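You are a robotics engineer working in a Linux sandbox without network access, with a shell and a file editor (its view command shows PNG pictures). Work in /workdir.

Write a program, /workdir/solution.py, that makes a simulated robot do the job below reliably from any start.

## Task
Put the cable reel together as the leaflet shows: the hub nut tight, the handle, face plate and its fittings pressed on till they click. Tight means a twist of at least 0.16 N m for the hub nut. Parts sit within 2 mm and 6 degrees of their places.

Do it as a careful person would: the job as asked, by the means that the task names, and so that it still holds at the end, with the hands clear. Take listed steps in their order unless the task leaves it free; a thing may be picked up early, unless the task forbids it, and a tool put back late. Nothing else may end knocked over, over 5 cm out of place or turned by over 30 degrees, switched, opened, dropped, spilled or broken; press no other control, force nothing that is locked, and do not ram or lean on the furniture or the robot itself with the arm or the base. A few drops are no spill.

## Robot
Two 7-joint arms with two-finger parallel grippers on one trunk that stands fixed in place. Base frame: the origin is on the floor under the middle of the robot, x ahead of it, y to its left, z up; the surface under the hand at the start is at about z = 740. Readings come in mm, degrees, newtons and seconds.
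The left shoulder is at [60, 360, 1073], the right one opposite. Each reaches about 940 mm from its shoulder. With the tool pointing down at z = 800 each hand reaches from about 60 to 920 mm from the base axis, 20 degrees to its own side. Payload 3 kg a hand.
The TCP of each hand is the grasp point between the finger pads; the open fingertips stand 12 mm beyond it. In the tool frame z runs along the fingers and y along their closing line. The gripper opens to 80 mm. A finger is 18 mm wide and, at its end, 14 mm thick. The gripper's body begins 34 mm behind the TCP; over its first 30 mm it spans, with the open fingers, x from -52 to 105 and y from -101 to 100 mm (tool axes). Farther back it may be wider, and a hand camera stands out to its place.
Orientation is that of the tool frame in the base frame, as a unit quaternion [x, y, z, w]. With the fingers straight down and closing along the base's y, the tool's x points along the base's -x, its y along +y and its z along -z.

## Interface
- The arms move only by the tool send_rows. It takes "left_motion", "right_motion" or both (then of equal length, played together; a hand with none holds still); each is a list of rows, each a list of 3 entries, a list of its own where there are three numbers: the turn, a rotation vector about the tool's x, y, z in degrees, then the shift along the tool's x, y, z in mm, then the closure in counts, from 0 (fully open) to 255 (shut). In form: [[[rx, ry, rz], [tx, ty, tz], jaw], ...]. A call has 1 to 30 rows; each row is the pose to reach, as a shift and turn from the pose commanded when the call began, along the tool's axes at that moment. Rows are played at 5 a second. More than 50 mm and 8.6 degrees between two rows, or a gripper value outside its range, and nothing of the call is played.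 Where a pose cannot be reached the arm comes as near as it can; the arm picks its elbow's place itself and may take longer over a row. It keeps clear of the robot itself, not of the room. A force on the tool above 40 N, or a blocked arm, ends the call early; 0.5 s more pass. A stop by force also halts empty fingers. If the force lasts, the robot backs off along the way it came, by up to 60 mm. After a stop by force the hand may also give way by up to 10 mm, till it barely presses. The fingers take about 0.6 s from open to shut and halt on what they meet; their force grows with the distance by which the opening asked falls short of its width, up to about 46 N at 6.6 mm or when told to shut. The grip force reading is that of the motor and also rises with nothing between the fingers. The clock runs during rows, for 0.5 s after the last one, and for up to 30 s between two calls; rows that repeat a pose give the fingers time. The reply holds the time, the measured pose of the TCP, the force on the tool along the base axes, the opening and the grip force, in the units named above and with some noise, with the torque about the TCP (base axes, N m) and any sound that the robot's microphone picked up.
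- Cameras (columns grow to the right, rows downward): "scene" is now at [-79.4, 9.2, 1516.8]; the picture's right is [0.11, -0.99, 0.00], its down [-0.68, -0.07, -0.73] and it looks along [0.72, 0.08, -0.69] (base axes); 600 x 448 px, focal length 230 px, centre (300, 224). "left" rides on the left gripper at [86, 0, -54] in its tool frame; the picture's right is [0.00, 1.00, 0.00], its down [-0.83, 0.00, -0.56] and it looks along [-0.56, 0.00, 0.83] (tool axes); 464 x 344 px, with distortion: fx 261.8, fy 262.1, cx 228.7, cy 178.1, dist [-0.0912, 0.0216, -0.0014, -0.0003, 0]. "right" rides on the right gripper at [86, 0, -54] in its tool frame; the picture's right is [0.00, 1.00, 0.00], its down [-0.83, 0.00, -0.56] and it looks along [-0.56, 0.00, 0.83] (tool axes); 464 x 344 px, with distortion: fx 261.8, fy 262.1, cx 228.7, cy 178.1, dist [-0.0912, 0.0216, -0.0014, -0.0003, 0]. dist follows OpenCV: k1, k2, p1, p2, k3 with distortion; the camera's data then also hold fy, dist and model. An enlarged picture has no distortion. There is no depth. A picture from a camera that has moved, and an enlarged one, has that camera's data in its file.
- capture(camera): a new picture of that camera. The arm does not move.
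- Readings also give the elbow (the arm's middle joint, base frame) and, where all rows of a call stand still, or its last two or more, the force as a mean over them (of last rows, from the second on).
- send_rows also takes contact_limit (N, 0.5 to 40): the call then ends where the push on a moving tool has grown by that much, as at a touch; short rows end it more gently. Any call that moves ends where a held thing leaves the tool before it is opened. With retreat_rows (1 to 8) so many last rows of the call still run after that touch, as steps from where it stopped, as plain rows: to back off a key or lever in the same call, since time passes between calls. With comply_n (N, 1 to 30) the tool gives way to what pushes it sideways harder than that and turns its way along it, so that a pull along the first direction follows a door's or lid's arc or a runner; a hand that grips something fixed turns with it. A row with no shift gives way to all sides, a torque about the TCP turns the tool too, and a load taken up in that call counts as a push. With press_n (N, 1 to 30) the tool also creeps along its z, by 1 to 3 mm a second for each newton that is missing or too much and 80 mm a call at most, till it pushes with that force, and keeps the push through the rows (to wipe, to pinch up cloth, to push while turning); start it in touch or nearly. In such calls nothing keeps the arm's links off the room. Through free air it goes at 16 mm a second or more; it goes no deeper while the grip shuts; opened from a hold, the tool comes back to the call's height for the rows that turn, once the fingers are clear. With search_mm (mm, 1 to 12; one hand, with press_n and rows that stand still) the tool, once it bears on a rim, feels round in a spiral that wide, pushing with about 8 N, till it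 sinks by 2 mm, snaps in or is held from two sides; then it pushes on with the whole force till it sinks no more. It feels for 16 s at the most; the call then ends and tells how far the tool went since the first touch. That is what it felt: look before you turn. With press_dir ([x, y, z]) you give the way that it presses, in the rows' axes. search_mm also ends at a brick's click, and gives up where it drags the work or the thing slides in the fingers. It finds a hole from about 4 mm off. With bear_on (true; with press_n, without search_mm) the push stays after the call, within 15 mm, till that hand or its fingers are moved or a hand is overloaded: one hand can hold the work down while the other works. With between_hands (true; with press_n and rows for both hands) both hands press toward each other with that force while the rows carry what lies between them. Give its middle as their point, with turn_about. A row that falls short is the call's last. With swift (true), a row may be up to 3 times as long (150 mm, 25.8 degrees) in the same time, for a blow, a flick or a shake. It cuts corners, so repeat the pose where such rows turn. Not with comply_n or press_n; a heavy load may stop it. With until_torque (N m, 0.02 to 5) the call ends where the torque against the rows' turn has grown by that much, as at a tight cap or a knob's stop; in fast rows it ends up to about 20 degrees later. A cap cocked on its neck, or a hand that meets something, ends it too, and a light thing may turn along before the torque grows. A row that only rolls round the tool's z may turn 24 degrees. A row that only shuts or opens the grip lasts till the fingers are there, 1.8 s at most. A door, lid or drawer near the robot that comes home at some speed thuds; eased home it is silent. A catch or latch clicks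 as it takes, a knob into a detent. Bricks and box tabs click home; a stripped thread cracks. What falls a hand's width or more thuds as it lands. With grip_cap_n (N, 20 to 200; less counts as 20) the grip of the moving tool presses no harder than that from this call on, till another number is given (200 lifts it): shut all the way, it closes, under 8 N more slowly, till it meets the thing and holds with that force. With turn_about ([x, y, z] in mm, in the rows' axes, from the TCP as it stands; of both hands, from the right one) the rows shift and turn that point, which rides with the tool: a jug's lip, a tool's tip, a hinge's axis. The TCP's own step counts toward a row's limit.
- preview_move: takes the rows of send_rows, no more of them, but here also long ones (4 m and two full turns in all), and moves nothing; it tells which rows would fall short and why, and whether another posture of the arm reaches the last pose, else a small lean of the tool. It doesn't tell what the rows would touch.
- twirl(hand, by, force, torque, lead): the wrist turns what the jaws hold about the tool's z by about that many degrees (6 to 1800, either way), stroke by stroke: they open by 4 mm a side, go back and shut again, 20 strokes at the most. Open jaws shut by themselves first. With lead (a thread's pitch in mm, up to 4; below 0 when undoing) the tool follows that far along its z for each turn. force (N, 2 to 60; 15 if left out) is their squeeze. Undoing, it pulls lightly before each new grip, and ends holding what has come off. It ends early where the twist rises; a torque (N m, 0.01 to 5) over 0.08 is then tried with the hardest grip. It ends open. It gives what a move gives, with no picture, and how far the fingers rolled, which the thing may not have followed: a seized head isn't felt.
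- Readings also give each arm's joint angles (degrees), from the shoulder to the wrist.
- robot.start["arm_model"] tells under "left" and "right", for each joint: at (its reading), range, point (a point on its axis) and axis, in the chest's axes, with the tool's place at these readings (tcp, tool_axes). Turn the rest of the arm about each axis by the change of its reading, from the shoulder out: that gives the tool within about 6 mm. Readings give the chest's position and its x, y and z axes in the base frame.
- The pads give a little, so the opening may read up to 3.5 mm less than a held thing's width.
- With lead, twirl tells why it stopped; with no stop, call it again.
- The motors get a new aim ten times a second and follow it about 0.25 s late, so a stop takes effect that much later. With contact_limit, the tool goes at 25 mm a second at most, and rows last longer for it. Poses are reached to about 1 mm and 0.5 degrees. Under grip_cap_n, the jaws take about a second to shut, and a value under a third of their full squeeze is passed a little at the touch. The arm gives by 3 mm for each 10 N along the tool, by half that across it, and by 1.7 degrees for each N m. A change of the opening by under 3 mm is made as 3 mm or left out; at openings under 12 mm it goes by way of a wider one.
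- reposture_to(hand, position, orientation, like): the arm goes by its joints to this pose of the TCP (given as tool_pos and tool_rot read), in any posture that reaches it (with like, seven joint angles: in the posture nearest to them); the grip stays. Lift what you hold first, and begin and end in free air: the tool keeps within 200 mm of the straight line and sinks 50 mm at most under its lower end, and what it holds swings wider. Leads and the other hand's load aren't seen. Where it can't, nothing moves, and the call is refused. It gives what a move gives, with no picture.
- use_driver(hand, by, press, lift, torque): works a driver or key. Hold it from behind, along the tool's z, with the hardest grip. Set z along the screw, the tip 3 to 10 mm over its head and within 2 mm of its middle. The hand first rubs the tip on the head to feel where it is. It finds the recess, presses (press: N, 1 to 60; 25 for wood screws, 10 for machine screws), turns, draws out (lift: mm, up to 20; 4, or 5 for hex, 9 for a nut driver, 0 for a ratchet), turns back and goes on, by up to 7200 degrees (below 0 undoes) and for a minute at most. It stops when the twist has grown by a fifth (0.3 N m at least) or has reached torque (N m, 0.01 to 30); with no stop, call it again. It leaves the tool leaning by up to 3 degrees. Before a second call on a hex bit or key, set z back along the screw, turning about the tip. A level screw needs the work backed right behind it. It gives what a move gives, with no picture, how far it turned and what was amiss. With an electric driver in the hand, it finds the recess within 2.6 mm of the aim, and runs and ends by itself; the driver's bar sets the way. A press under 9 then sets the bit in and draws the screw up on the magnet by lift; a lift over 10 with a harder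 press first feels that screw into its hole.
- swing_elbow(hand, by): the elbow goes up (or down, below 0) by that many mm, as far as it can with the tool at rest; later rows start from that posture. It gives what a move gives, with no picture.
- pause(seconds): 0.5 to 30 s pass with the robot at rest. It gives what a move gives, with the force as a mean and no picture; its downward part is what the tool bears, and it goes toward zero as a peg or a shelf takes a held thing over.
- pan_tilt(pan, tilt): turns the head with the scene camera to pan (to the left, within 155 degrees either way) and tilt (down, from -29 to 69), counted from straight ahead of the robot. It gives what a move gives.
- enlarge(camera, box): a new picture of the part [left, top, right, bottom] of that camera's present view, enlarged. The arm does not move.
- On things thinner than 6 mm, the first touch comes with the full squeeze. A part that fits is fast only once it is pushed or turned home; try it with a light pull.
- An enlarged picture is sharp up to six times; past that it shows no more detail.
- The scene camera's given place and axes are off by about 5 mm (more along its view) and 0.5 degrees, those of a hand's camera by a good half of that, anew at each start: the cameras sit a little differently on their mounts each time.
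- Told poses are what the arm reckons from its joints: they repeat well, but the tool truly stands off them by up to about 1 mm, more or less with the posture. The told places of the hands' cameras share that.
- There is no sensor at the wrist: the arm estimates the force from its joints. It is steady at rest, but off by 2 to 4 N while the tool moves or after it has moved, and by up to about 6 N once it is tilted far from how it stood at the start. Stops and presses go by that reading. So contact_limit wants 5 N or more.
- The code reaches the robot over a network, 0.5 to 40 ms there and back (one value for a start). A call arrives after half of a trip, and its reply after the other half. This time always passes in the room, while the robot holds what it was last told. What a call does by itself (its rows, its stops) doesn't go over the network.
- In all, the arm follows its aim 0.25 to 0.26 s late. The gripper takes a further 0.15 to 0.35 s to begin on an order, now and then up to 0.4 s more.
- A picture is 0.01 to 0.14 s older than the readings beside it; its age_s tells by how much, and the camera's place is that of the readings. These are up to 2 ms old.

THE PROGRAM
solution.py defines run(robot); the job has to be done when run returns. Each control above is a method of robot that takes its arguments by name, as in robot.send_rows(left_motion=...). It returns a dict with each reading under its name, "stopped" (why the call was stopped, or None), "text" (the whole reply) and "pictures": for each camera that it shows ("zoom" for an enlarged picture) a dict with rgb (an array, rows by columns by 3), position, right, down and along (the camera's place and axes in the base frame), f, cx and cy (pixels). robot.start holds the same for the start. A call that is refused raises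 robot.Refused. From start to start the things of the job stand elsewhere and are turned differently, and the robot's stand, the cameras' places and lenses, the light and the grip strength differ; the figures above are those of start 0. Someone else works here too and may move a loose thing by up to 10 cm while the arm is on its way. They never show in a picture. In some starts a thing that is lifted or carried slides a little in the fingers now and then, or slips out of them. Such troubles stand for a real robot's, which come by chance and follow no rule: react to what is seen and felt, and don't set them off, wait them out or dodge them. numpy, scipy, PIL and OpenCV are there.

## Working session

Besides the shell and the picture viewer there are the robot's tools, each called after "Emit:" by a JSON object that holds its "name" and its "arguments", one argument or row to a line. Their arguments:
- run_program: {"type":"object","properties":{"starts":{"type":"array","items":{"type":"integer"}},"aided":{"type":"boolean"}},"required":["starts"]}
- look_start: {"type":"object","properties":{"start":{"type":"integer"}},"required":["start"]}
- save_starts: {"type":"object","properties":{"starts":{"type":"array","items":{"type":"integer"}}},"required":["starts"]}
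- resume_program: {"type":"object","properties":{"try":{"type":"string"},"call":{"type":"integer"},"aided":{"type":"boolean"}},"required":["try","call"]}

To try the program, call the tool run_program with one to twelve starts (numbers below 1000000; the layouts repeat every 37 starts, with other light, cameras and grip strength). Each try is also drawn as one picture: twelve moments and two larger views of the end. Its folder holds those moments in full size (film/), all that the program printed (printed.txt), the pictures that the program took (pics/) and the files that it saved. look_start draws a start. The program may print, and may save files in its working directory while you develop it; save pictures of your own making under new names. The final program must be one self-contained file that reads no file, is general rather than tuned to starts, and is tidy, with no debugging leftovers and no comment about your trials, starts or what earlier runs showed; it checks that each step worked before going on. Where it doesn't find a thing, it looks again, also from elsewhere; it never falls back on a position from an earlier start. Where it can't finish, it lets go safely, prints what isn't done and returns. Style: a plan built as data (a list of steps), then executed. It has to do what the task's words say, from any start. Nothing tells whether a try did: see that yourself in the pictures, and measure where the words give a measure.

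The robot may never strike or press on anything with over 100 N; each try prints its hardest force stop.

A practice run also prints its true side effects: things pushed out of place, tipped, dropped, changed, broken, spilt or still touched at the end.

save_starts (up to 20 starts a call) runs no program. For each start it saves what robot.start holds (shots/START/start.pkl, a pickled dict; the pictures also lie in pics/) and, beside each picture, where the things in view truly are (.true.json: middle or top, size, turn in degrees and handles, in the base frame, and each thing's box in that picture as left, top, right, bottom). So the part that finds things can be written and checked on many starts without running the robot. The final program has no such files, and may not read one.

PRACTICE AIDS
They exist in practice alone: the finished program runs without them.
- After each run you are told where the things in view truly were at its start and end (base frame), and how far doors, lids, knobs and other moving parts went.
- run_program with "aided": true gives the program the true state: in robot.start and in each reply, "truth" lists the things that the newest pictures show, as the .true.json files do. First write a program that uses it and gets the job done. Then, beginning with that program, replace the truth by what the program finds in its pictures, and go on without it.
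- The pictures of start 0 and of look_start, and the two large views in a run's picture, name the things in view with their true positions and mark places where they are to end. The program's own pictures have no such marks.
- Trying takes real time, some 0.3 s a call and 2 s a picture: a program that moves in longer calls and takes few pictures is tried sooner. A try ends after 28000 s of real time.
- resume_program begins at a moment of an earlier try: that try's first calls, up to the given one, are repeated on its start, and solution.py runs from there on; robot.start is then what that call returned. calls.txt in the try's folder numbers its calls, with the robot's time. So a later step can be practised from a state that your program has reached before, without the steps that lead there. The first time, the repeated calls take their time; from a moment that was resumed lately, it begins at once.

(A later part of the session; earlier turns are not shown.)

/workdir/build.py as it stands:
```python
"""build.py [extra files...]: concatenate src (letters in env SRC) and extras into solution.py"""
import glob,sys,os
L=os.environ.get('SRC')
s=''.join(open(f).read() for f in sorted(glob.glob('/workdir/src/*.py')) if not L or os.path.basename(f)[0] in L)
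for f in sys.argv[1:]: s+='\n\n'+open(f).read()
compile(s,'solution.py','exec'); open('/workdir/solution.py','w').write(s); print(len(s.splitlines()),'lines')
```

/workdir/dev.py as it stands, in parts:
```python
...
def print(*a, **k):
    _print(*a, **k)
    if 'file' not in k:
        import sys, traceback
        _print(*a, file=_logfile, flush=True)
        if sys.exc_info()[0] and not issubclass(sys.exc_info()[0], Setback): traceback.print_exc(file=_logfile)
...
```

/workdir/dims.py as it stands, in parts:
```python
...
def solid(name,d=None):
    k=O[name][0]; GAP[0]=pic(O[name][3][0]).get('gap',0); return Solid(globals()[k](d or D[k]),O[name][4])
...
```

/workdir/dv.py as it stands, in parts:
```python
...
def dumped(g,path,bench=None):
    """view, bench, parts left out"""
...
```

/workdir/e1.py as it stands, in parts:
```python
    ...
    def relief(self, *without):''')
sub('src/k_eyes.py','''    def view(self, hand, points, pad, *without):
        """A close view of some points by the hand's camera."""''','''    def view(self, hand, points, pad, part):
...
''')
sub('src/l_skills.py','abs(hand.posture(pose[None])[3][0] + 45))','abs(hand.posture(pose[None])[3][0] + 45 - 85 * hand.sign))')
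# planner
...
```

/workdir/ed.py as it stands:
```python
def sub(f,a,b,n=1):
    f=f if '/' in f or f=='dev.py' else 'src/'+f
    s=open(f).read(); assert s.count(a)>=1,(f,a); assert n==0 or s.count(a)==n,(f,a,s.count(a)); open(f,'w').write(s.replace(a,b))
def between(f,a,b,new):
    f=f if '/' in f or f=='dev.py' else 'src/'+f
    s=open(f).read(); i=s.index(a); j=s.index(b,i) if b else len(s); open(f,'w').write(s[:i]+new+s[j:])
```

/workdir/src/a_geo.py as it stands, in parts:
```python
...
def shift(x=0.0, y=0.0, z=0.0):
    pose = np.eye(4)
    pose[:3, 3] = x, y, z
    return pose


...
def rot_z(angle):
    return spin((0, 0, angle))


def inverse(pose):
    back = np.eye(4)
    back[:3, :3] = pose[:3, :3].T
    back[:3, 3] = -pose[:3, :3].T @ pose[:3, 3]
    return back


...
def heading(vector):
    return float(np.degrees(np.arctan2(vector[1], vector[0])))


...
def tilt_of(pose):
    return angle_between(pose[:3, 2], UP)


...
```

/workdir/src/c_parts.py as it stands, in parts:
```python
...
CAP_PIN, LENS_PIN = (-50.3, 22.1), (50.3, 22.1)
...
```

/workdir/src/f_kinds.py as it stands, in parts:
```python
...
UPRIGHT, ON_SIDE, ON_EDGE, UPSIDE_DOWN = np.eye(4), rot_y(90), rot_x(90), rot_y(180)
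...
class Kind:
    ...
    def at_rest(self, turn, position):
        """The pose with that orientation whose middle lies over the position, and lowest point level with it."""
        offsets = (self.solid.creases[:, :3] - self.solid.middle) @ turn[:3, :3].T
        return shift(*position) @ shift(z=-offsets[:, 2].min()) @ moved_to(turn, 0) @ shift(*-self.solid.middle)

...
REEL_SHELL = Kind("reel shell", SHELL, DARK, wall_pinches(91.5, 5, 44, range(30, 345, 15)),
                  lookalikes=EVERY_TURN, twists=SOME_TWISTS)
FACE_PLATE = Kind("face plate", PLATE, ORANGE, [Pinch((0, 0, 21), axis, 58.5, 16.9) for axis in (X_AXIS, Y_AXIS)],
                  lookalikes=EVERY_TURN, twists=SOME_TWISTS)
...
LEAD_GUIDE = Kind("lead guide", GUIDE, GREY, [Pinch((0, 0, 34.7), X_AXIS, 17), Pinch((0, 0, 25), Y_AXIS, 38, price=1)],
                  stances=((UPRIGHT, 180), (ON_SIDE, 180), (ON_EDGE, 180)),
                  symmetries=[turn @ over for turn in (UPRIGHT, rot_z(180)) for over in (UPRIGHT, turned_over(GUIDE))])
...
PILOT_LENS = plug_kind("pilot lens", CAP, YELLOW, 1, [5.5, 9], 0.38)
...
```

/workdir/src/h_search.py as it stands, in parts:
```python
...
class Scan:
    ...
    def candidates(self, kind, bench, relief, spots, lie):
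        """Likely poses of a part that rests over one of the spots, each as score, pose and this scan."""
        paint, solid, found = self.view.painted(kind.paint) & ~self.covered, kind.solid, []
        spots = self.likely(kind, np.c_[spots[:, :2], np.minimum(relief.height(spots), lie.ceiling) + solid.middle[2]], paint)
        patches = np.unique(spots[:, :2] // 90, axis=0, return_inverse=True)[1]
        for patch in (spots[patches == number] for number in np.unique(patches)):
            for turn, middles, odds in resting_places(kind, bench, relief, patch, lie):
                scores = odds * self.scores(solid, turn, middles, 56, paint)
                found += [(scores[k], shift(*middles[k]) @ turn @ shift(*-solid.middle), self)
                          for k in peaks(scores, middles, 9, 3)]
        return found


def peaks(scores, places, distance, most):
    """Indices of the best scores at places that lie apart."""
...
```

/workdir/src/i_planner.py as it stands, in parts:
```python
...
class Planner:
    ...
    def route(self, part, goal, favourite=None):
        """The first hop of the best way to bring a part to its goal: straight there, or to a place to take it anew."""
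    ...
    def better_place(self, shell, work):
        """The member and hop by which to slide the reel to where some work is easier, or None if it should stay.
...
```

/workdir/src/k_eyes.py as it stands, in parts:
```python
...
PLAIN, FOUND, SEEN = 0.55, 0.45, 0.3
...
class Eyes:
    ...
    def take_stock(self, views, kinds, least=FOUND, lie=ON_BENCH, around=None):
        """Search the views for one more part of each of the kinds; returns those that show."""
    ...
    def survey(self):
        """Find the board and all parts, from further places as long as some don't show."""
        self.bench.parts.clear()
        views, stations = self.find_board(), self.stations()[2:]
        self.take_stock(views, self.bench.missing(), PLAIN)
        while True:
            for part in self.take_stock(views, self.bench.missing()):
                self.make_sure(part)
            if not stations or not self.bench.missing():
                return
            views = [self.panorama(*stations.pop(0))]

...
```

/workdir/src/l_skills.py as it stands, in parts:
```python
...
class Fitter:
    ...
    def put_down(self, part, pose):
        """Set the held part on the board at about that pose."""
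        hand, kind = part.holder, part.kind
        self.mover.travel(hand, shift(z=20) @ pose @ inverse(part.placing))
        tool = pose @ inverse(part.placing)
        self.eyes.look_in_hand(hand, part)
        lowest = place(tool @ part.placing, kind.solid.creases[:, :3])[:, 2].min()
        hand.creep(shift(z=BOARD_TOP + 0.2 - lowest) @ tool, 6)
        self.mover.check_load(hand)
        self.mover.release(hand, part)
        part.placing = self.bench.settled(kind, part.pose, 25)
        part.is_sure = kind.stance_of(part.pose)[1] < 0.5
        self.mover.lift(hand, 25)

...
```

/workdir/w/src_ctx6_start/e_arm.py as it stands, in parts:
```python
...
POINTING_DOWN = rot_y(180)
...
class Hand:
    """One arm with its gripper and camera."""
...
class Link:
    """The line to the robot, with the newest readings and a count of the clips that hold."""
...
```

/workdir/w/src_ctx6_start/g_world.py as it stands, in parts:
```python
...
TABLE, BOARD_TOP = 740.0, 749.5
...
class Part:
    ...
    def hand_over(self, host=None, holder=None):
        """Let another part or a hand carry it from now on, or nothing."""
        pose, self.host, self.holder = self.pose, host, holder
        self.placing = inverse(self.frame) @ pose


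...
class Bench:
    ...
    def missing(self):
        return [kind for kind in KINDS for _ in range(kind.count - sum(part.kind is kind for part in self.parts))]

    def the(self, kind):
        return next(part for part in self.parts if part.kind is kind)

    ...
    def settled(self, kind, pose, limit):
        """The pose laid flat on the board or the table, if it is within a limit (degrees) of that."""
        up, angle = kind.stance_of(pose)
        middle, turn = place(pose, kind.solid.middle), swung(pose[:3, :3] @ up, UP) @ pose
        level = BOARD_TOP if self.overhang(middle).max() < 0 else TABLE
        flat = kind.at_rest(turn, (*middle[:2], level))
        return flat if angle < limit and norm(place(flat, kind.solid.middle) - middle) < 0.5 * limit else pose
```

```bash
cd /workdir && python - <<'EOF'
from ed import sub, between
sub('h_search.py', "for k in peaks(scores, middles, 9, 3)]", "for k in peaks(scores, middles, solid.radius if kind.is_round else 9, 3)]")
sub('k_eyes.py', "for part in self.take_stock(views, self.bench.missing()):", "for part in self.take_stock(views, self.bench.missing(), SEEN):")
EOF
python t5.py -k hand runs/027_start42 runs/025_start12 runs/026_start19 runs/026_start17 > w/a.txt &
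cat > t6.py <<'EOF'
import sys,time,glob,pickle,numpy as np,cv2,dv
cv2.setNumThreads(1)
g=dv.load(); globals().update(g); np.set_printoptions(suppress=True,linewidth=200,precision=1)
class R: pass
r=R(); r.start=pickle.load(open('shots/5/start.pkl','rb')); link=Link(r); hands=[Hand(link,x) for x in ('left','right')]
def load(path):
    v,b,out,d=dv.dumped(g,path)
    for p,(n,pose,host,held,wo) in zip(b.parts,d['parts']):
        if host: p.hand_over(host=[q for q in b.parts if q.kind.name==host][0])
    return b,Planner(b,hands)
def show(h): return 'none' if not np.isfinite(h.price) else f'{h.hand.side} {h.price:.1f} last {h.is_last} w {h.width} lean {tilt_of(h.start@h.grasp@POINTING_DOWN):.0f} {tilt_of(h.end@h.grasp@POINTING_DOWN):.0f} endtilt {tilt_of(h.end):.0f} {h.end[:3,3]}'
def chain(b,pl,p,goal):
    for n in range(4):
        t=time.time(); h=pl.route(p,goal); print('  ',p.kind.name,show(h),f'{time.time()-t:.0f}s')
        if h.is_last: break
        p.placing=b.settled(p.kind,h.end,30)
if __name__=='__main__':
    b,pl=load('runs/027_start42/d0140_view.pkl'); shell=b.the(REEL_SHELL); t=time.time()
    c=pl.better_place(shell,[(b.the(LEAD_GUIDE),shift(90,0,9))]); print(c and (show(c[1]),heading((c[1].end@inverse(c[1].start))[:3,0])),time.time()-t)
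    b,pl=load(sorted(glob.glob('runs/027_start53/d081*_view.pkl'))[0]); p=b.the(PILOT_LENS); goal=b.the(FACE_PLATE).pose@shift(*LENS_PIN,17.5)
    chain(b,pl,p,goal)
    p.placing=PILOT_LENS.at_rest(UPSIDE_DOWN,(600,-50,BOARD_TOP)); chain(b,pl,p,goal)
    for name,seat,pose in (('nut',shift(z=40.5),UPSIDE_DOWN),('nut',shift(z=40.5),ON_SIDE),('guide',shift(90,0,9),ON_SIDE),('guide',shift(90,0,9),ON_EDGE)):
        b,pl=load(sorted(glob.glob('runs/027_start48/d*_view.pkl'))[8]); p=[q for q in b.parts if name in q.kind.name][0]; p.host=None
        p.placing=p.kind.at_rest(rot_z(30)@pose,(470,200,BOARD_TOP)); print(name); chain(b,pl,p,b.the(REEL_SHELL).pose@seat)
EOF
python t6.py; wait; cat w/a.txt
```

```text
('left 0.0 last True w 15.7 lean 0 0 endtilt 0 [637.8 119.  766.7]', 1.2628527974566175e-15) 0.7993457317352295
   pilot lens right 52.5 last False w 16.0 lean 0 0 endtilt 90 [655.9 -73.1 758. ] 1s
   pilot lens right 13.0 last False w 16.0 lean 20 45 endtilt 25 [632.3 -32.  753.8] 1s
   pilot lens right 1.5 last True w 16.0 lean 0 0 endtilt 0 [538.4 192.1 813.8] 0s
   pilot lens left 56.4 last False w 16.0 lean 30 35 endtilt 115 [670.7 -85.3 763.6] 1s
   pilot lens right 11.9 last False w 16.0 lean 30 35 endtilt 25 [630.6 -28.  753.8] 1s
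   pilot lens right 1.5 last True w 16.0 lean 0 0 endtilt 0 [538.4 192.1 813.8] 0s
nut
   hub nut left 55.3 last False w 31.2 lean 50 40 endtilt 90 [431.1 367.5 765.6] 1s
   hub nut left 11.3 last False w 31.2 lean 40 40 endtilt 10 [541.1 381.5 751.4] 1s
   hub nut left 2.1 last True w 31.2 lean 10 10 endtilt 0 [640.9  35.1 790.5] 0s
nut
   hub nut left 11.6 last False w 31.2 lean 50 30 endtilt 10 [491.1 321.5 751.4] 1s
   hub nut left 2.3 last True w 31.2 lean 10 10 endtilt 0 [640.9  35.1 790.5] 0s
guide
   lead guide left 11.2 last False w 38 lean 50 40 endtilt 0 [ 440.6 -199.6  750. ] 0s
   lead guide left 1.5 last True w 17 lean 0 0 endtilt 0 [651.2 -54.4 759. ] 0s
guide
   lead guide left 13.5 last False w 17 lean 40 50 endtilt 0 [461.1 330.3 750. ] 0s
   lead guide right 3.5 last True w 17 lean 10 10 endtilt 0 [651.2 -54.4 759. ] 0s
027_start42 9s ['hand 0.56 err 2 tilt 0']
025_start12 8s ['hand 0.54 err 1 tilt 0']
026_start19 8s ['hand 0.40 err 1 tilt 0']
026_start17 8s ['hand 0.54 err 1 tilt 0']
```

```bash
cd /workdir && python - <<'EOF'
from ed import sub, between
sub('l_skills.py', "self.bench.settled(kind, part.pose, 25)", "self.bench.settled(kind, part.pose, 30)")
EOF
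for s in 37 38 48 53; do awk '/LET GO/{n=9} n>0{print; n--}' runs/027_start$s/dev.log | cut -c1-150 | grep -v "^fit\|see reel\|see face" | head -42; echo; done | head -120; python build.py dev.py inj.py
```

```text
[189 t286] LET GO at [650.4 293.4 858.1]
[204 t302]   search lead guide  4s 0.77 [660.4 299.2 768.4] tilt 90 head -39 yaw 51 []
[204 t302]  take lead guide left price 11.5 last False width 17 lean 30 60 [660.4 299.2 768.4] [687.1 510.5 750.1]
[208 t312]   see lead guide  0.74/300 [ 1.  -0.  -0.5] [ 0.   0.  -0.5] v017
[214 t320]   grip 17.0 [-1.4 -1.2  0.9]
[220 t330]   see lead guide held 0.75/121 [ 0.1 -0.2 -0.8] [ 0.6 -0.2 -0. ] v018
[221 t332]   release lead guide [687.6 510.4 770.8] [-0.4  2.1  3.3]
[478 t834] LET GO at [715.8  69.9 853. ]
[490 t846]   search face plate  1s 0.32 [748.9  22.2 762.1] tilt 0 head 35 yaw -126 []
[499 t854]   search face plate  1s 0.36 [744.9  18.8 763.3] tilt 0 head 123 yaw -120 []
[499 t854]   search face plate things 1s 0.39 [744.1  17.7 766.4] tilt 5 head -4 yaw -122 []
[505 t866]   search face plate things 1s 0.34 [747.7  19.3 764.5] tilt 3 head 39 yaw -122 ['v052', 'v053']
[505 t866]   inspected face plate True [744.1  17.7 766.4] [746.3  18.6 769. ] tilt 8
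[505 t866]  take face plate left price 2.5 last True width 58.5 lean 5 10 [746.3  18.6 769. ] [633.7 200.6 796.6]

[363 t706] LET GO at [622.1 113.9 857.2]
[374 t723]   search face plate things 0s 0.00 [ 0.   0.  12.8] tilt 0 head 0 yaw 0 ['v047', 'v048']
[374 t723]   inspected face plate False [620.9 125.  810.3] [620.9 125.  810.3] tilt 0
[382 t728]   search face plate  0s 0.00 [ 0.   0.  12.8] tilt 0 head 0 yaw 0 []
[390 t734]   search face plate  0s 0.00 [ 0.   0.  12.8] tilt 0 head 0 yaw 0 []
[390 t734]   search face plate things 0s 0.00 [ 0.   0.  12.8] tilt 0 head 0 yaw 0 []
[390 t734]   search face plate anyhow 6s 0.63 [637.6  23.3 804. ] tilt 32 head -81 yaw -150 []
[397 t753]   search face plate things 0s 0.00 [ 0.   0.  12.8] tilt 0 head 0 yaw 0 ['v055', 'v056']

[380 t720] LET GO at [641.9  -6.1 855. ]
[391 t738]   search face plate things 0s 0.00 [ 0.   0.  12.8] tilt 0 head 0 yaw 0 ['v041', 'v042']
[391 t738]   inspected face plate False [639.   34.5 809.7] [639.   34.5 809.7] tilt 0
[399 t744]   search face plate  0s 0.00 [ 0.   0.  12.8] tilt 0 head 0 yaw 0 []
[407 t749]   search face plate  0s 0.00 [ 0.   0.  12.8] tilt 0 head 0 yaw 0 []
[407 t749]   search face plate things 1s 0.29 [ 649.5 -109.2  788.5] tilt 9 head -91 yaw -85 []
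[407 t749]   search face plate anyhow 10s 0.67 [ 650.4 -118.   787.2] tilt 20 head -87 yaw -87 []
[413 t770]   search face plate things 1s 0.27 [ 649.9 -111.8  788.5] tilt 6 head -76 yaw -90 ['v049', 'v050']
[501 t912] LET GO at [609.8  13.4 857.3]
[516 t927]   search reset cap  0s 0.79 [558.1 -68.1 755. ] tilt 0 head 177 yaw 6 []
[516 t927]  take reset cap left price 2.0 last True width 16.0 lean 10 10 [558.1 -68.1 755. ] [657.7  85.9 814.5]
[520 t934]   see reset cap  0.60/172 [-0.  -0.5 -0.1] [-0. -0.  0.] v065
[523 t939]   grip 14.4 [0.2 0.8 1.6]
[529 t949]   see reset cap held 0.69/103 [-0.  -0.3  0. ] [0.2 0.1 0. ] v066
[553 t983] LET GO at [623.6 -82.4 858.6]
[568 t999]   search pilot lens  0s 0.76 [ 562.8 -186.4  755. ] tilt 0 head 139 yaw -5 []
[568 t999]  take pilot lens left price 0.6 last True width 16.0 lean 10 10 [ 562.8 -186.4  755. ] [664.9 -14.1 814.1]
[572 t1005]   see pilot lens  0.63/172 [ 0.1 -0.1  0. ] [-0. -0.  0.] v072
[576 t1011]   grip 14.8 [0.6 0.7 0.4]
[581 t1017]   see pilot lens held 0.72/107 [ 0.  -0.   0.2] [0. 0. 0.] v073

[99 t166] LET GO at [634.3 213.8 865.9]
[113 t187]   search lead guide things 0s 0.29 [632.9 208.7 823.1] tilt 1 head -117 yaw 105 ['v012', 'v013']
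[113 t187]   inspected lead guide False [633.6 213.6 780.3] [633.6 213.6 780.3] tilt 0
[121 t191]   search lead guide  3s 0.84 [615.3 240.  770.8] tilt 0 head -171 yaw 161 []
[121 t191]  take lead guide left price 7.2 last False width 38 lean 10 10 [615.3 240.  770.8] [668.9 391.1 750. ]
[125 t199]   see lead guide  0.75/221 [ 0.  -0.1  0.2] [0.  0.  0.2] v015
[129 t206]   grip 38.1 [1.6 0.4 3. ]
[200 t305] LET GO at [702.6 141.4 894.1]
[210 t319]   search winding drum things 0s 0.00 [ 0.   0.  18.3] tilt 0 head 0 yaw 0 ['v026', 'v027']
[210 t319]   inspected winding drum False [717.9 181.6 785.1] [717.9 181.6 785.1] tilt 0
[218 t323]   search winding drum  0s 0.20 [833.3 374.8 767.9] tilt 0 head 60 yaw 3 []
[226 t328]   search winding drum  0s 0.17 [805.7 389.2 767.8] tilt 0 head 43 yaw -1 []
[226 t328]   search winding drum things 0s 0.00 [ 0.   0.  18.3] tilt 0 head 0 yaw 0 []
[226 t328]   search winding drum anyhow 1s 0.00 [ 0.   0.  18.3] tilt 0 head 0 yaw 0 []
[226 t328]   search winding drum anyhow 1s 0.00 [ 0.   0.  18.3] tilt 0 head 0 yaw 0 []
[358 t483] LET GO at [708.9 173.4 833.9]
[373 t505]   search hub nut things 0s 0.00 [0.  0.  7.1] tilt 0 head 0 yaw 0 ['v058', 'v059']
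[373 t505]   inspected hub nut False [717.8 180.8 798.2] [717.8 180.8 798.2] tilt 0
[381 t510]   search hub nut  1s 0.65 [621.5  96.8 756.4] tilt 180 head 38 yaw -178 []
[381 t510]  take hub nut left price 54.3 last False width 31.2 lean 50 30 [621.5  96.8 756.4] [605.5 415.7 768.2]
[386 t521]   see hub nut  0.57/331 [ 1.2 -1.1  0.2] [-0.   0.  -0.7] v061
[389 t526]   grip 30.8 [-1.9 -3.   1.8]
[592 t952] LET GO at [612.7 143.  857.2]
[602 t969]   search face plate things 0s 0.00 [ 0.   0.  12.8] tilt 0 head 0 yaw 0 ['v078', 'v079']
[602 t969]   inspected face plate False [592.9 180.  810. ] [592.9 180.  810. ] tilt 0
[610 t974]   search face plate  0s 0.00 [ 0.   0.  12.8] tilt 0 head 0 yaw 0 []
[618 t980]   search face plate  0s 0.00 [ 0.   0.  12.8] tilt 0 head 0 yaw 0 []
[618 t980]   search face plate things 0s 0.00 [ 0.   0.  12.8] tilt 0 head 0 yaw 0 []
[618 t980]   search face plate anyhow 10s 0.67 [651.9  77.9 799.5] tilt 29 head -60 yaw -171 []
[624 t1001]   search face plate things 1s 0.15 [645.   86.2 786.2] tilt 5 head 168 yaw 150 ['v086', 'v087']
[773 t1224] LET GO at [554.8  93.  857.1]
[788 t1241]   search pilot lens  0s 0.63 [536.1  91.7 757.5] tilt 90 head -38 yaw 143 []
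[788 t1241]  take pilot lens left price 57.2 last False width 11.0 lean 20 5 [536.1  91.7 757.5] [617.8  -5.1 758. ]
[794 t1254]   see pilot lens  0.93/38 [0.4 1.2 0. ] [-0.  -0.   2.7] v114
[799 t1261]   grip 10.3 [ 1.4 -3.   1.7]
[805 t1271]   see pilot lens held 0.92/84 [ 0.5 -0.1 -0.8] [-0.3  0.2  0.2] v115
[806 t1273]   release pilot lens [620.5  -1.  758. ] [2.3 0.7 1.6]

2485 lines
```

Emit:
{"name": "run_program", "arguments": {
  "starts": [40,41,42,44,53,45,46,49]
}}

```text
start 40: the program ran to its end; ended at 913 s after 557 calls; force stops 0; side effects: none; picture: runs/028_start40/film.png
truly, at the start (base frame, mm): reel shell middle [664.0, 79.0, 775.0], turned -73.0 degrees; lead guide middle [485.0, 285.0, 770.0], turned -90.0 degrees; nylon washer middle [445.0, 216.0, 753.0], turned -5.0 degrees; nylon washer middle [417.0, 109.0, 752.0], turned 95.0 degrees; winding drum middle [679.0, 371.0, 768.0], turned 18.0 degrees; carrying handle middle [512.0, 458.0, 758.0], turned 101.0 degrees; hub nut middle [461.0, 38.0, 756.0], turned 95.0 degrees; face plate middle [660.0, -180.0, 762.0], turned -90.0 degrees; socket module middle [445.0, -32.0, 761.0], turned -63.0 degrees; reset cap middle [510.0, -77.0, 754.0], turned 147.0 degrees; pilot lens middle [577.0, -317.0, 754.0], turned 80.0 degrees; winding peg middle [438.0, -175.0, 756.0], turned 164.0 degrees; winding peg middle [516.0, -284.0, 756.0], turned 165.0 degrees; winding peg middle [460.0, -284.0, 761.0], turned -90.0 degrees; grey work board middle [600.0, 70.0, 744.0], turned -90.0 degrees; lifeboat middle [575.0, -480.0, 746.0], turned -90.0 degrees
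truly, at the end (base frame, mm): reel shell middle [664.0, 79.0, 775.0], turned -73.0 degrees; lead guide middle [699.0, -4.0, 779.0], turned -73.0 degrees; nylon washer middle [673.0, 82.0, 779.0], turned 13.0 degrees; nylon washer middle [673.0, 83.0, 762.0], turned -53.0 degrees; winding drum middle [673.0, 82.0, 785.0], turned -61.0 degrees; carrying handle middle [555.0, 47.0, 775.0], turned -73.0 degrees; hub nut middle [559.0, 66.0, 764.0], turned 114.0 degrees; face plate middle [660.0, -180.0, 762.0], turned -90.0 degrees; socket module middle [445.0, -32.0, 761.0], turned -63.0 degrees; reset cap middle [510.0, -77.0, 754.0], turned 147.0 degrees; pilot lens middle [577.0, -317.0, 754.0], turned 80.0 degrees; winding peg middle [438.0, -173.0, 756.0], turned 79.0 degrees; winding peg middle [516.0, -282.0, 756.0], turned 80.0 degrees; winding peg middle [460.0, -284.0, 761.0], turned -90.0 degrees; lifeboat middle [575.0, -480.0, 746.0], turned -90.0 degrees; lifeboat middle [575.0, -550.0, 746.0], turned -90.0 degrees
fit the lead guide: the lead guide slipped out of the fingers
fit the lead guide: the lead guide slipped out of the fingers
fit the nylon washer: the nylon washer slipped out of the fingers
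fit the winding drum: the winding drum slipped out of the fingers
fit the hub nut: the hub nut slipped out of the fingers
fit the hub nut: there is no way to take the hub nut to its place
fit the hub nut: there is no way to take the hub nut to its place
fit the hub nut: there is no way to take the hub nut to its place
fit the hub nut: there is no way to take the hub nut to its place
fit the hub nut: there is no way to take the hub nut to its place
fit the hub nut: there is no way to take the hub nut to its place
fit the hub nut: there is no way to take the hub nut to its place
Not done: fit the hub nut; tighten the hub nut; bring the shell within reach; fit the face plate; fit the socket module; fit the reset cap; fit the pilot lens; fit the winding peg; fit the winding peg; fit the winding peg; turn the face plate's label toward the handle; make sure that all clips hold

start 41: the program ran to its end; ended at 1687 s after 1035 calls; force stops 0; side effects: none; picture: runs/028_start41/film.png
truly, at the start (base frame, mm): reel shell middle [792.0, 104.0, 775.0], turned 5.0 degrees; lead guide middle [528.0, 335.0, 770.0], turned 173.0 degrees; nylon washer middle [524.0, 228.0, 753.0], turned 47.0 degrees; nylon washer middle [591.0, 155.0, 753.0], turned -42.0 degrees; winding drum middle [765.0, 402.0, 768.0], turned -47.0 degrees; carrying handle middle [579.0, 435.0, 758.0], turned -60.0 degrees; hub nut middle [537.0, -6.0, 756.0], turned 36.0 degrees; face plate middle [778.0, -182.0, 762.0], turned 4.0 degrees; socket module middle [578.0, -82.0, 761.0], turned 25.0 degrees; reset cap middle [615.0, -180.0, 754.0], turned -90.0 degrees; pilot lens middle [641.0, -244.0, 754.0], turned 100.0 degrees; winding peg middle [525.0, -283.0, 756.0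], turned -98.0 degrees; winding peg middle [567.0, -197.0, 756.0], turned 5.0 degrees; winding peg middle [572.0, -364.0, 747.0], turned 81.0 degrees; grey work board middle [700.0, 70.0, 744.0], turned -90.0 degrees; lifeboat middle [675.0, -480.0, 746.0], turned -90.0 degrees
truly, at the end (base frame, mm): reel shell middle [632.0, 114.0, 775.0], turned -106.0 degrees; lead guide middle [617.0, 25.0, 779.0], turned -106.0 degrees; nylon washer middle [641.0, 112.0, 762.0], turned -88.0 degrees; winding drum middle [641.0, 112.0, 785.0], turned -73.0 degrees; carrying handle middle [522.0, 145.0, 775.0], turned -106.0 degrees; face plate middle [641.0, 112.0, 810.0], turned -106.0 degrees; socket module middle [641.0, 112.0, 818.0], turned -106.0 degrees; winding peg middle [711.0, 91.0, 827.0], turned 168.0 degrees; lifeboat middle [675.0, -480.0, 746.0], turned -90.0 degrees; lifeboat middle [675.0, -550.0, 746.0], turned -90.0 degrees; radar mast middle [675.0, -620.0, 758.0], turned -90.0 degrees
fit the lead guide: the lead guide slipped out of the fingers
fit the hub nut: the hub nut slipped out of the fingers
fit the socket module: the socket module slipped out of the fingers
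fit the pilot lens: the pilot lens slipped out of the fingers
fit the winding peg: the winding peg slipped out of the fingers
fit the winding peg: the winding peg slipped out of the fingers
The cable reel is put together.

start 42: the program ran to its end; ended at 1206 s after 741 calls; force stops 0; side effects: none; picture: runs/028_start42/film.png
truly, at the start (base frame, mm): reel shell middle [717.0, 230.0, 775.0], turned 95.0 degrees; lead guide middle [506.0, 397.0, 770.0], turned 103.0 degrees; nylon washer middle [523.0, 259.0, 753.0], turned -134.0 degrees; nylon washer middle [533.0, 132.0, 753.0], turned 66.0 degrees; winding drum middle [772.0, 456.0, 768.0], turned -55.0 degrees; carrying handle middle [538.0, 491.0, 758.0], turned 4.0 degrees; hub nut middle [463.0, 113.0, 753.0], turned 113.0 degrees; face plate middle [710.0, -80.0, 762.0], turned -90.0 degrees; socket module middle [534.0, -12.0, 761.0], turned -42.0 degrees; reset cap middle [787.0, 51.0, 754.0], turned -140.0 degrees; pilot lens middle [670.0, -200.0, 754.0], turned 36.0 degrees; winding peg middle [527.0, 65.0, 756.0], turned 11.0 degrees; winding peg middle [592.0, -217.0, 756.0], turned 4.0 degrees; winding peg middle [500.0, -217.0, 756.0], turned -30.0 degrees; grey work board middle [650.0, 170.0, 744.0], turned -90.0 degrees; lifeboat middle [625.0, -380.0, 746.0], turned -90.0 degrees
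truly, at the end (base frame, mm): reel shell middle [690.0, 134.0, 775.0], turned 142.0 degrees; lead guide middle [613.0, 182.0, 779.0], turned 142.0 degrees; nylon washer middle [684.0, 127.0, 762.0], turned -151.0 degrees; nylon washer middle [684.0, 127.0, 779.0], turned 64.0 degrees; winding drum middle [683.0, 127.0, 785.0], turned -69.0 degrees; carrying handle middle [759.0, 224.0, 775.0], turned 142.0 degrees; hub nut middle [684.0, 127.0, 791.0], turned -7.0 degrees; face plate middle [683.0, 127.0, 810.0], turned 142.0 degrees; socket module middle [683.0, 127.0, 818.0], turned 142.0 degrees; reset cap middle [787.0, 51.0, 754.0], turned -140.0 degrees; pilot lens middle [670.0, -200.0, 754.0], turned 36.0 degrees; winding peg middle [529.0, 66.0, 756.0], turned 40.0 degrees; winding peg middle [593.0, -218.0, 756.0], turned -63.0 degrees; winding peg middle [502.0, -217.0, 756.0], turned 6.0 degrees; radar mast middle [625.0, -520.0, 758.0], turned -90.0 degrees; lifeboat middle [625.0, -450.0, 746.0], turned -90.0 degrees
fit the winding drum: the fingers shut at 0.0 mm on the winding drum, not at 4.0 mm
fit the winding drum: the winding drum slipped out of the fingers
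fit the reset cap: there is no way to take the reset cap to its place
fit the reset cap: there is no way to take the reset cap to its place
fit the reset cap: there is no way to take the reset cap to its place
fit the reset cap: there is no way to take the reset cap to its place
fit the reset cap: there is no way to take the reset cap to its place
fit the reset cap: there is no way to take the reset cap to its place
fit the reset cap: there is no way to take the reset cap to its place
fit the reset cap: there is no way to take the reset cap to its place
Not done: fit the reset cap; fit the pilot lens; fit the winding peg; fit the winding peg; fit the winding peg; turn the face plate's label toward the handle; make sure that all clips hold

start 44: the program ran to its end; ended at 3503 s after 1138 calls; force stops 0; side effects: none; picture: runs/028_start44/film.png
truly, at the start (base frame, mm): reel shell middle [795.0, 87.0, 775.0], turned 97.0 degrees; lead guide middle [587.0, 296.0, 770.0], turned 77.0 degrees; nylon washer middle [524.0, 358.0, 753.0], turned 160.0 degrees; nylon washer middle [576.0, 143.0, 753.0], turned -146.0 degrees; winding drum middle [830.0, 323.0, 768.0], turned -26.0 degrees; carrying handle middle [622.0, 423.0, 758.0], turned 124.0 degrees; hub nut middle [530.0, 52.0, 756.0], turned -154.0 degrees; face plate middle [760.0, -180.0, 762.0], turned -90.0 degrees; socket module middle [582.0, -76.0, 761.0], turned 167.0 degrees; reset cap middle [615.0, -180.0, 754.0], turned -90.0 degrees; pilot lens middle [637.0, -216.0, 754.0], turned 8.0 degrees; winding peg middle [513.0, -195.0, 747.0], turned 180.0 degrees; winding peg middle [585.0, -234.0, 756.0], turned -29.0 degrees; winding peg middle [588.0, -306.0, 756.0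], turned -10.0 degrees; grey work board middle [700.0, 70.0, 744.0], turned -90.0 degrees; lifeboat middle [675.0, -480.0, 746.0], turned -90.0 degrees
truly, at the end (base frame, mm): reel shell middle [739.0, 311.0, 775.0], turned -150.0 degrees; lead guide middle [667.0, 258.0, 779.0], turned 30.0 degrees; nylon washer middle [744.0, 303.0, 779.0], turned -174.0 degrees; nylon washer middle [745.0, 303.0, 762.0], turned -152.0 degrees; winding drum middle [744.0, 304.0, 785.0], turned -29.0 degrees; carrying handle middle [682.0, 409.0, 775.0], turned -150.0 degrees; hub nut middle [744.0, 304.0, 790.0], turned -42.0 degrees; face plate middle [760.0, -180.0, 762.0], turned -90.0 degrees; socket module middle [582.0, -76.0, 761.0], turned 167.0 degrees; reset cap middle [615.0, -180.0, 754.0], turned -90.0 degrees; pilot lens middle [637.0, -216.0, 754.0], turned 8.0 degrees; winding peg middle [552.0, -160.0, 756.0], turned 120.0 degrees; winding peg middle [587.0, -234.0, 756.0], turned -12.0 degrees; winding peg middle [590.0, -305.0, 756.0], turned 14.0 degrees; lifeboat middle [675.0, -480.0, 746.0], turned -90.0 degrees; lifeboat middle [675.0, -550.0, 746.0], turned -90.0 degrees
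fit the carrying handle: the fingers shut at 0.0 mm on the carrying handle, not at 15.7 mm
fit the lead guide: the lead guide slipped out of the fingers
fit the lead guide: there is no way to take the lead guide to its place
fit the hub nut: the hub nut slipped out of the fingers
fit the hub nut: there is no way to take the hub nut to its place
fit the hub nut: the hub nut doesn't sit in its place
fit the hub nut: the hub nut doesn't sit in its place
tighten the hub nut: the hub nut doesn't come tight
tighten the hub nut: the hub nut doesn't come tight
tighten the hub nut: the hub nut doesn't sit in its place
tighten the hub nut: the hub nut doesn't come tight
tighten the hub nut: the hub nut doesn't come tight
tighten the hub nut: the hub nut doesn't come tight
tighten the hub nut: the hub nut doesn't come tight
tighten the hub nut: the hub nut doesn't sit in its place
Not done: tighten the hub nut; bring the shell within reach; fit the face plate; fit the socket module; fit the reset cap; fit the pilot lens; fit the winding peg; fit the winding peg; fit the winding peg; turn the face plate's label toward the handle; make sure that all clips hold

start 53: the program ran to its end; ended at 2028 s after 1309 calls; force stops 0; side effects: none; picture: runs/028_start53/film.png
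truly, at the start (base frame, mm): reel shell middle [772.0, 103.0, 775.0], turned 96.0 degrees; lead guide middle [556.0, 329.0, 770.0], turned 169.0 degrees; nylon washer middle [533.0, 219.0, 753.0], turned -179.0 degrees; nylon washer middle [529.0, 147.0, 753.0], turned -134.0 degrees; winding drum middle [828.0, 427.0, 768.0], turned -110.0 degrees; carrying handle middle [584.0, 449.0, 758.0], turned 117.0 degrees; hub nut middle [590.0, 53.0, 756.0], turned -122.0 degrees; face plate middle [760.0, -130.0, 762.0], turned -90.0 degrees; socket module middle [543.0, -63.0, 761.0], turned -34.0 degrees; reset cap middle [617.0, -87.0, 754.0], turned -95.0 degrees; pilot lens middle [621.0, -302.0, 745.0], turned 70.0 degrees; winding peg middle [525.0, 22.0, 756.0], turned 2.0 degrees; winding peg middle [628.0, -158.0, 756.0], turned -84.0 degrees; winding peg middle [552.0, -301.0, 747.0], turned -54.0 degrees; grey work board middle [700.0, 120.0, 744.0], turned -90.0 degrees; lifeboat middle [675.0, -430.0, 746.0], turned -90.0 degrees
truly, at the end (base frame, mm): reel shell middle [602.0, 190.0, 775.0], turned 156.0 degrees; lead guide middle [517.0, 217.0, 779.0], turned 156.0 degrees; nylon washer middle [598.0, 181.0, 762.0], turned 176.0 degrees; nylon washer middle [598.0, 181.0, 779.0], turned -142.0 degrees; winding drum middle [598.0, 181.0, 785.0], turned -151.0 degrees; carrying handle middle [649.0, 293.0, 775.0], turned 156.0 degrees; hub nut middle [599.0, 181.0, 791.0], turned -33.0 degrees; face plate middle [598.0, 181.0, 810.0], turned 157.0 degrees; socket module middle [598.0, 181.0, 818.0], turned 157.0 degrees; reset cap middle [635.0, 141.0, 820.0], turned -78.0 degrees; winding peg middle [670.0, 189.0, 827.0], turned 81.0 degrees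; winding peg middle [569.0, 114.0, 827.0], turned -93.0 degrees; winding peg middle [554.0, 239.0, 827.0], turned -72.0 degrees; lifeboat middle [675.0, -500.0, 746.0], turned -90.0 degrees; lifeboat middle [675.0, -430.0, 746.0], turned -90.0 degrees; radar mast middle [675.0, -570.0, 758.0], turned -90.0 degrees
fit the carrying handle: something is in the way of the carrying handle
fit the lead guide: the lead guide slipped out of the fingers
fit the winding drum: the winding drum slipped out of the fingers
fit the winding drum: the winding drum isn't to be seen
fit the winding drum: the winding drum isn't to be seen
fit the hub nut: the hub nut slipped out of the fingers
fit the face plate: the face plate slipped out of the fingers
fit the pilot lens: the pilot lens slipped out of the fingers
fit the winding peg: the winding peg slipped out of the fingers
fit the winding peg: the winding peg slipped out of the fingers
fit the winding peg: the winding peg slipped out of the fingers
The cable reel is put together.

start 45: the program ran to its end; ended at 651 s after 404 calls; force stops 0; side effects: none; picture: runs/028_start45/film.png
truly, at the start (base frame, mm): reel shell middle [698.0, 64.0, 775.0], turned -2.0 degrees; lead guide middle [456.0, 218.0, 770.0], turned -66.0 degrees; nylon washer middle [431.0, 145.0, 753.0], turned 76.0 degrees; nylon washer middle [473.0, 89.0, 753.0], turned -91.0 degrees; winding drum middle [747.0, 298.0, 768.0], turned -171.0 degrees; carrying handle middle [477.0, 336.0, 758.0], turned -57.0 degrees; hub nut middle [437.0, 6.0, 756.0], turned 24.0 degrees; face plate middle [661.0, -244.0, 762.0], turned -91.0 degrees; socket module middle [458.0, -125.0, 761.0], turned 50.0 degrees; reset cap middle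 [504.0, -234.0, 754.0], turned 99.0 degrees; pilot lens middle [576.0, -360.0, 754.0], turned 81.0 degrees; winding peg middle [423.0, -380.0, 756.0], turned 138.0 degrees; winding peg middle [513.0, -342.0, 756.0], turned -171.0 degrees; winding peg middle [458.0, -373.0, 756.0], turned 88.0 degrees; grey work board middle [606.0, 7.0, 744.0], turned -91.0 degrees; open gear bag middle [910.0, 385.0, 794.0]
truly, at the end (base frame, mm): reel shell middle [650.0, 52.0, 775.0], turned -49.0 degrees; lead guide middle [717.0, -10.0, 779.0], turned 131.0 degrees; nylon washer middle [658.0, 58.0, 779.0], turned 138.0 degrees; winding drum middle [658.0, 59.0, 785.0], turned 172.0 degrees; carrying handle middle [565.0, -23.0, 775.0], turned -48.0 degrees; hub nut middle [624.0, 53.0, 785.0], turned 124.0 degrees; face plate middle [661.0, -244.0, 762.0], turned -91.0 degrees; socket module middle [458.0, -125.0, 761.0], turned 50.0 degrees; reset cap middle [504.0, -234.0, 754.0], turned 99.0 degrees; pilot lens middle [576.0, -360.0, 754.0], turned 81.0 degrees; winding peg middle [424.0, -378.0, 756.0], turned 49.0 degrees; winding peg middle [513.0, -343.0, 756.0], turned -81.0 degrees; winding peg middle [460.0, -373.0, 756.0], turned -2.0 degrees; lifeboat middle [575.0, -530.0, 746.0], turned -90.0 degrees; lifeboat middle [575.0, -600.0, 746.0], turned -90.0 degrees; radar mast middle [575.0, -670.0, 758.0], turned -90.0 degrees
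fit the lead guide: the lead guide slipped out of the fingers
fit the nylon washer: the nylon washer slipped out of the fingers
fit the hub nut: the hub nut slipped out of the fingers
fit the hub nut: there is no way to take the hub nut to its place
fit the hub nut: there is no way to take the hub nut to its place
fit the hub nut: there is no way to take the hub nut to its place
fit the hub nut: there is no way to take the hub nut to its place
fit the hub nut: there is no way to take the hub nut to its place
fit the hub nut: there is no way to take the hub nut to its place
fit the hub nut: there is no way to take the hub nut to its place
Not done: fit the hub nut; tighten the hub nut; bring the shell within reach; fit the face plate; fit the socket module; fit the reset cap; fit the pilot lens; fit the winding peg; fit the winding peg; fit the winding peg; turn the face plate's label toward the handle; make sure that all clips hold

start 46: the program ran to its end; ended at 1820 s after 901 calls; force stops 0; side effects: none; picture: runs/028_start46/film.png
truly, at the start (base frame, mm): reel shell middle [651.0, -30.0, 775.0], turned -90.0 degrees; lead guide middle [472.0, 112.0, 770.0], turned 40.0 degrees; nylon washer middle [422.0, 274.0, 753.0], turned 126.0 degrees; nylon washer middle [429.0, -51.0, 753.0], turned 64.0 degrees; winding drum middle [708.0, 221.0, 768.0], turned 19.0 degrees; carrying handle middle [529.0, 340.0, 758.0], turned -77.0 degrees; hub nut middle [426.0, 46.0, 756.0], turned 84.0 degrees; face plate middle [709.0, -294.0, 762.0], turned 173.0 degrees; socket module middle [446.0, -239.0, 761.0], turned 125.0 degrees; reset cap middle [693.0, -164.0, 754.0], turned -80.0 degrees; pilot lens middle [528.0, -429.0, 754.0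], turned -35.0 degrees; winding peg middle [408.0, -177.0, 747.0], turned -179.0 degrees; winding peg middle [569.0, -418.0, 756.0], turned 20.0 degrees; winding peg middle [465.0, -456.0, 747.0], turned 135.0 degrees; grey work board middle [600.0, -30.0, 744.0], turned -90.0 degrees; lifeboat middle [575.0, -580.0, 746.0], turned -90.0 degrees
truly, at the end (base frame, mm): reel shell middle [652.0, -30.0, 775.0], turned -91.0 degrees; lead guide middle [660.0, -120.0, 779.0], turned -91.0 degrees; nylon washer middle [661.0, -30.0, 779.0], turned 101.0 degrees; nylon washer middle [661.0, -30.0, 762.0], turned 89.0 degrees; winding drum middle [661.0, -30.0, 785.0], turned -92.0 degrees; carrying handle middle [538.0, -28.0, 775.0], turned -91.0 degrees; hub nut middle [661.0, -30.0, 791.0], turned 55.0 degrees; face plate middle [661.0, -30.0, 810.0], turned -89.0 degrees; socket module middle [661.0, -30.0, 818.0], turned -89.0 degrees; reset cap middle [682.0, 20.0, 820.0], turned 79.0 degrees; pilot lens middle [684.0, -80.0, 820.0], turned 34.0 degrees; winding peg middle [734.0, -29.0, 827.0], turned -175.0 degrees; winding peg middle [713.0, -117.0, 761.0], turned -72.0 degrees; winding peg middle [623.0, 32.0, 827.0], turned -89.0 degrees; lifeboat middle [575.0, -580.0, 746.0], turned -90.0 degrees; lifeboat middle [575.0, -650.0, 746.0], turned -90.0 degrees
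fit the winding drum: the winding drum slipped out of the fingers
fit the face plate: the face plate slipped out of the fingers
fit the winding peg: the winding peg slipped out of the fingers
fit the winding peg: there is no way to take the winding peg to its place
fit the winding peg: there is no way to take the winding peg to its place
fit the winding peg: there is no way to take the winding peg to its place
fit the winding peg: there is no way to take the winding peg to its place
fit the winding peg: there is no way to take the winding peg to its place
fit the winding peg: there is no way to take the winding peg to its place
fit the winding peg: there is no way to take the winding peg to its place
fit the winding peg: there is no way to take the winding peg to its place
Not done: fit the winding peg; turn the face plate's label toward the handle; make sure that all clips hold

start 49: the program ran to its end; ended at 1177 s after 681 calls; force stops 0; side effects: none; picture: runs/028_start49/film.png
truly, at the start (base frame, mm): reel shell middle [600.0, 120.0, 775.0], turned -90.0 degrees; lead guide middle [383.0, 341.0, 770.0], turned -77.0 degrees; nylon washer middle [366.0, 493.0, 752.0], turned -82.0 degrees; nylon washer middle [382.0, 158.0, 753.0], turned -109.0 degrees; winding drum middle [607.0, 441.0, 768.0], turned -15.0 degrees; carrying handle middle [407.0, 431.0, 758.0], turned -3.0 degrees; hub nut middle [394.0, -140.0, 756.0], turned -174.0 degrees; face plate middle [623.0, -124.0, 762.0], turned -118.0 degrees; socket module middle [430.0, -45.0, 761.0], turned -90.0 degrees; pilot lens middle [465.0, -185.0, 754.0], turned -90.0 degrees; winding peg middle [359.0, -204.0, 747.0], turned -175.0 degrees; winding peg middle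 [478.0, -298.0, 747.0], turned 50.0 degrees; winding peg middle [396.0, -303.0, 747.0], turned 143.0 degrees; lifeboat middle [525.0, -430.0, 746.0], turned -90.0 degrees; cabin block middle [625.0, -435.0, 747.0], turned -90.0 degrees; long deckhouse middle [720.0, -450.0, 748.0], turned -90.0 degrees
truly, at the end (base frame, mm): reel shell middle [600.0, 120.0, 775.0], turned -94.0 degrees; lead guide middle [602.0, 31.0, 779.0], turned -94.0 degrees; winding drum middle [609.0, 120.0, 785.0], turned -98.0 degrees; carrying handle middle [487.0, 129.0, 775.0], turned -94.0 degrees; face plate middle [609.0, 120.0, 810.0], turned -93.0 degrees; socket module middle [609.0, 120.0, 818.0], turned -93.0 degrees; winding peg middle [682.0, 116.0, 827.0], turned 177.0 degrees; winding peg middle [568.0, 59.0, 828.0], turned -109.0 degrees; winding peg middle [576.0, 185.0, 827.0], turned 42.0 degrees; lifeboat middle [525.0, -500.0, 746.0], turned -90.0 degrees; lifeboat middle [525.0, -430.0, 746.0], turned -90.0 degrees; radar mast middle [525.0, -570.0, 758.0], turned -90.0 degrees; cabin block middle [625.0, -435.0, 747.0], turned -90.0 degrees; model hull middle [615.0, -694.0, 802.0], turned -90.0 degrees; long deckhouse middle [720.0, -450.0, 748.0], turned -90.0 degrees
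fit the winding drum: the winding drum slipped out of the fingers
fit the nylon washer: the nylon washer slipped out of the fingers
fit the hub nut: the hub nut slipped out of the fingers
fit the winding peg: the fingers met something over the winding peg
The cable reel is put together.
```

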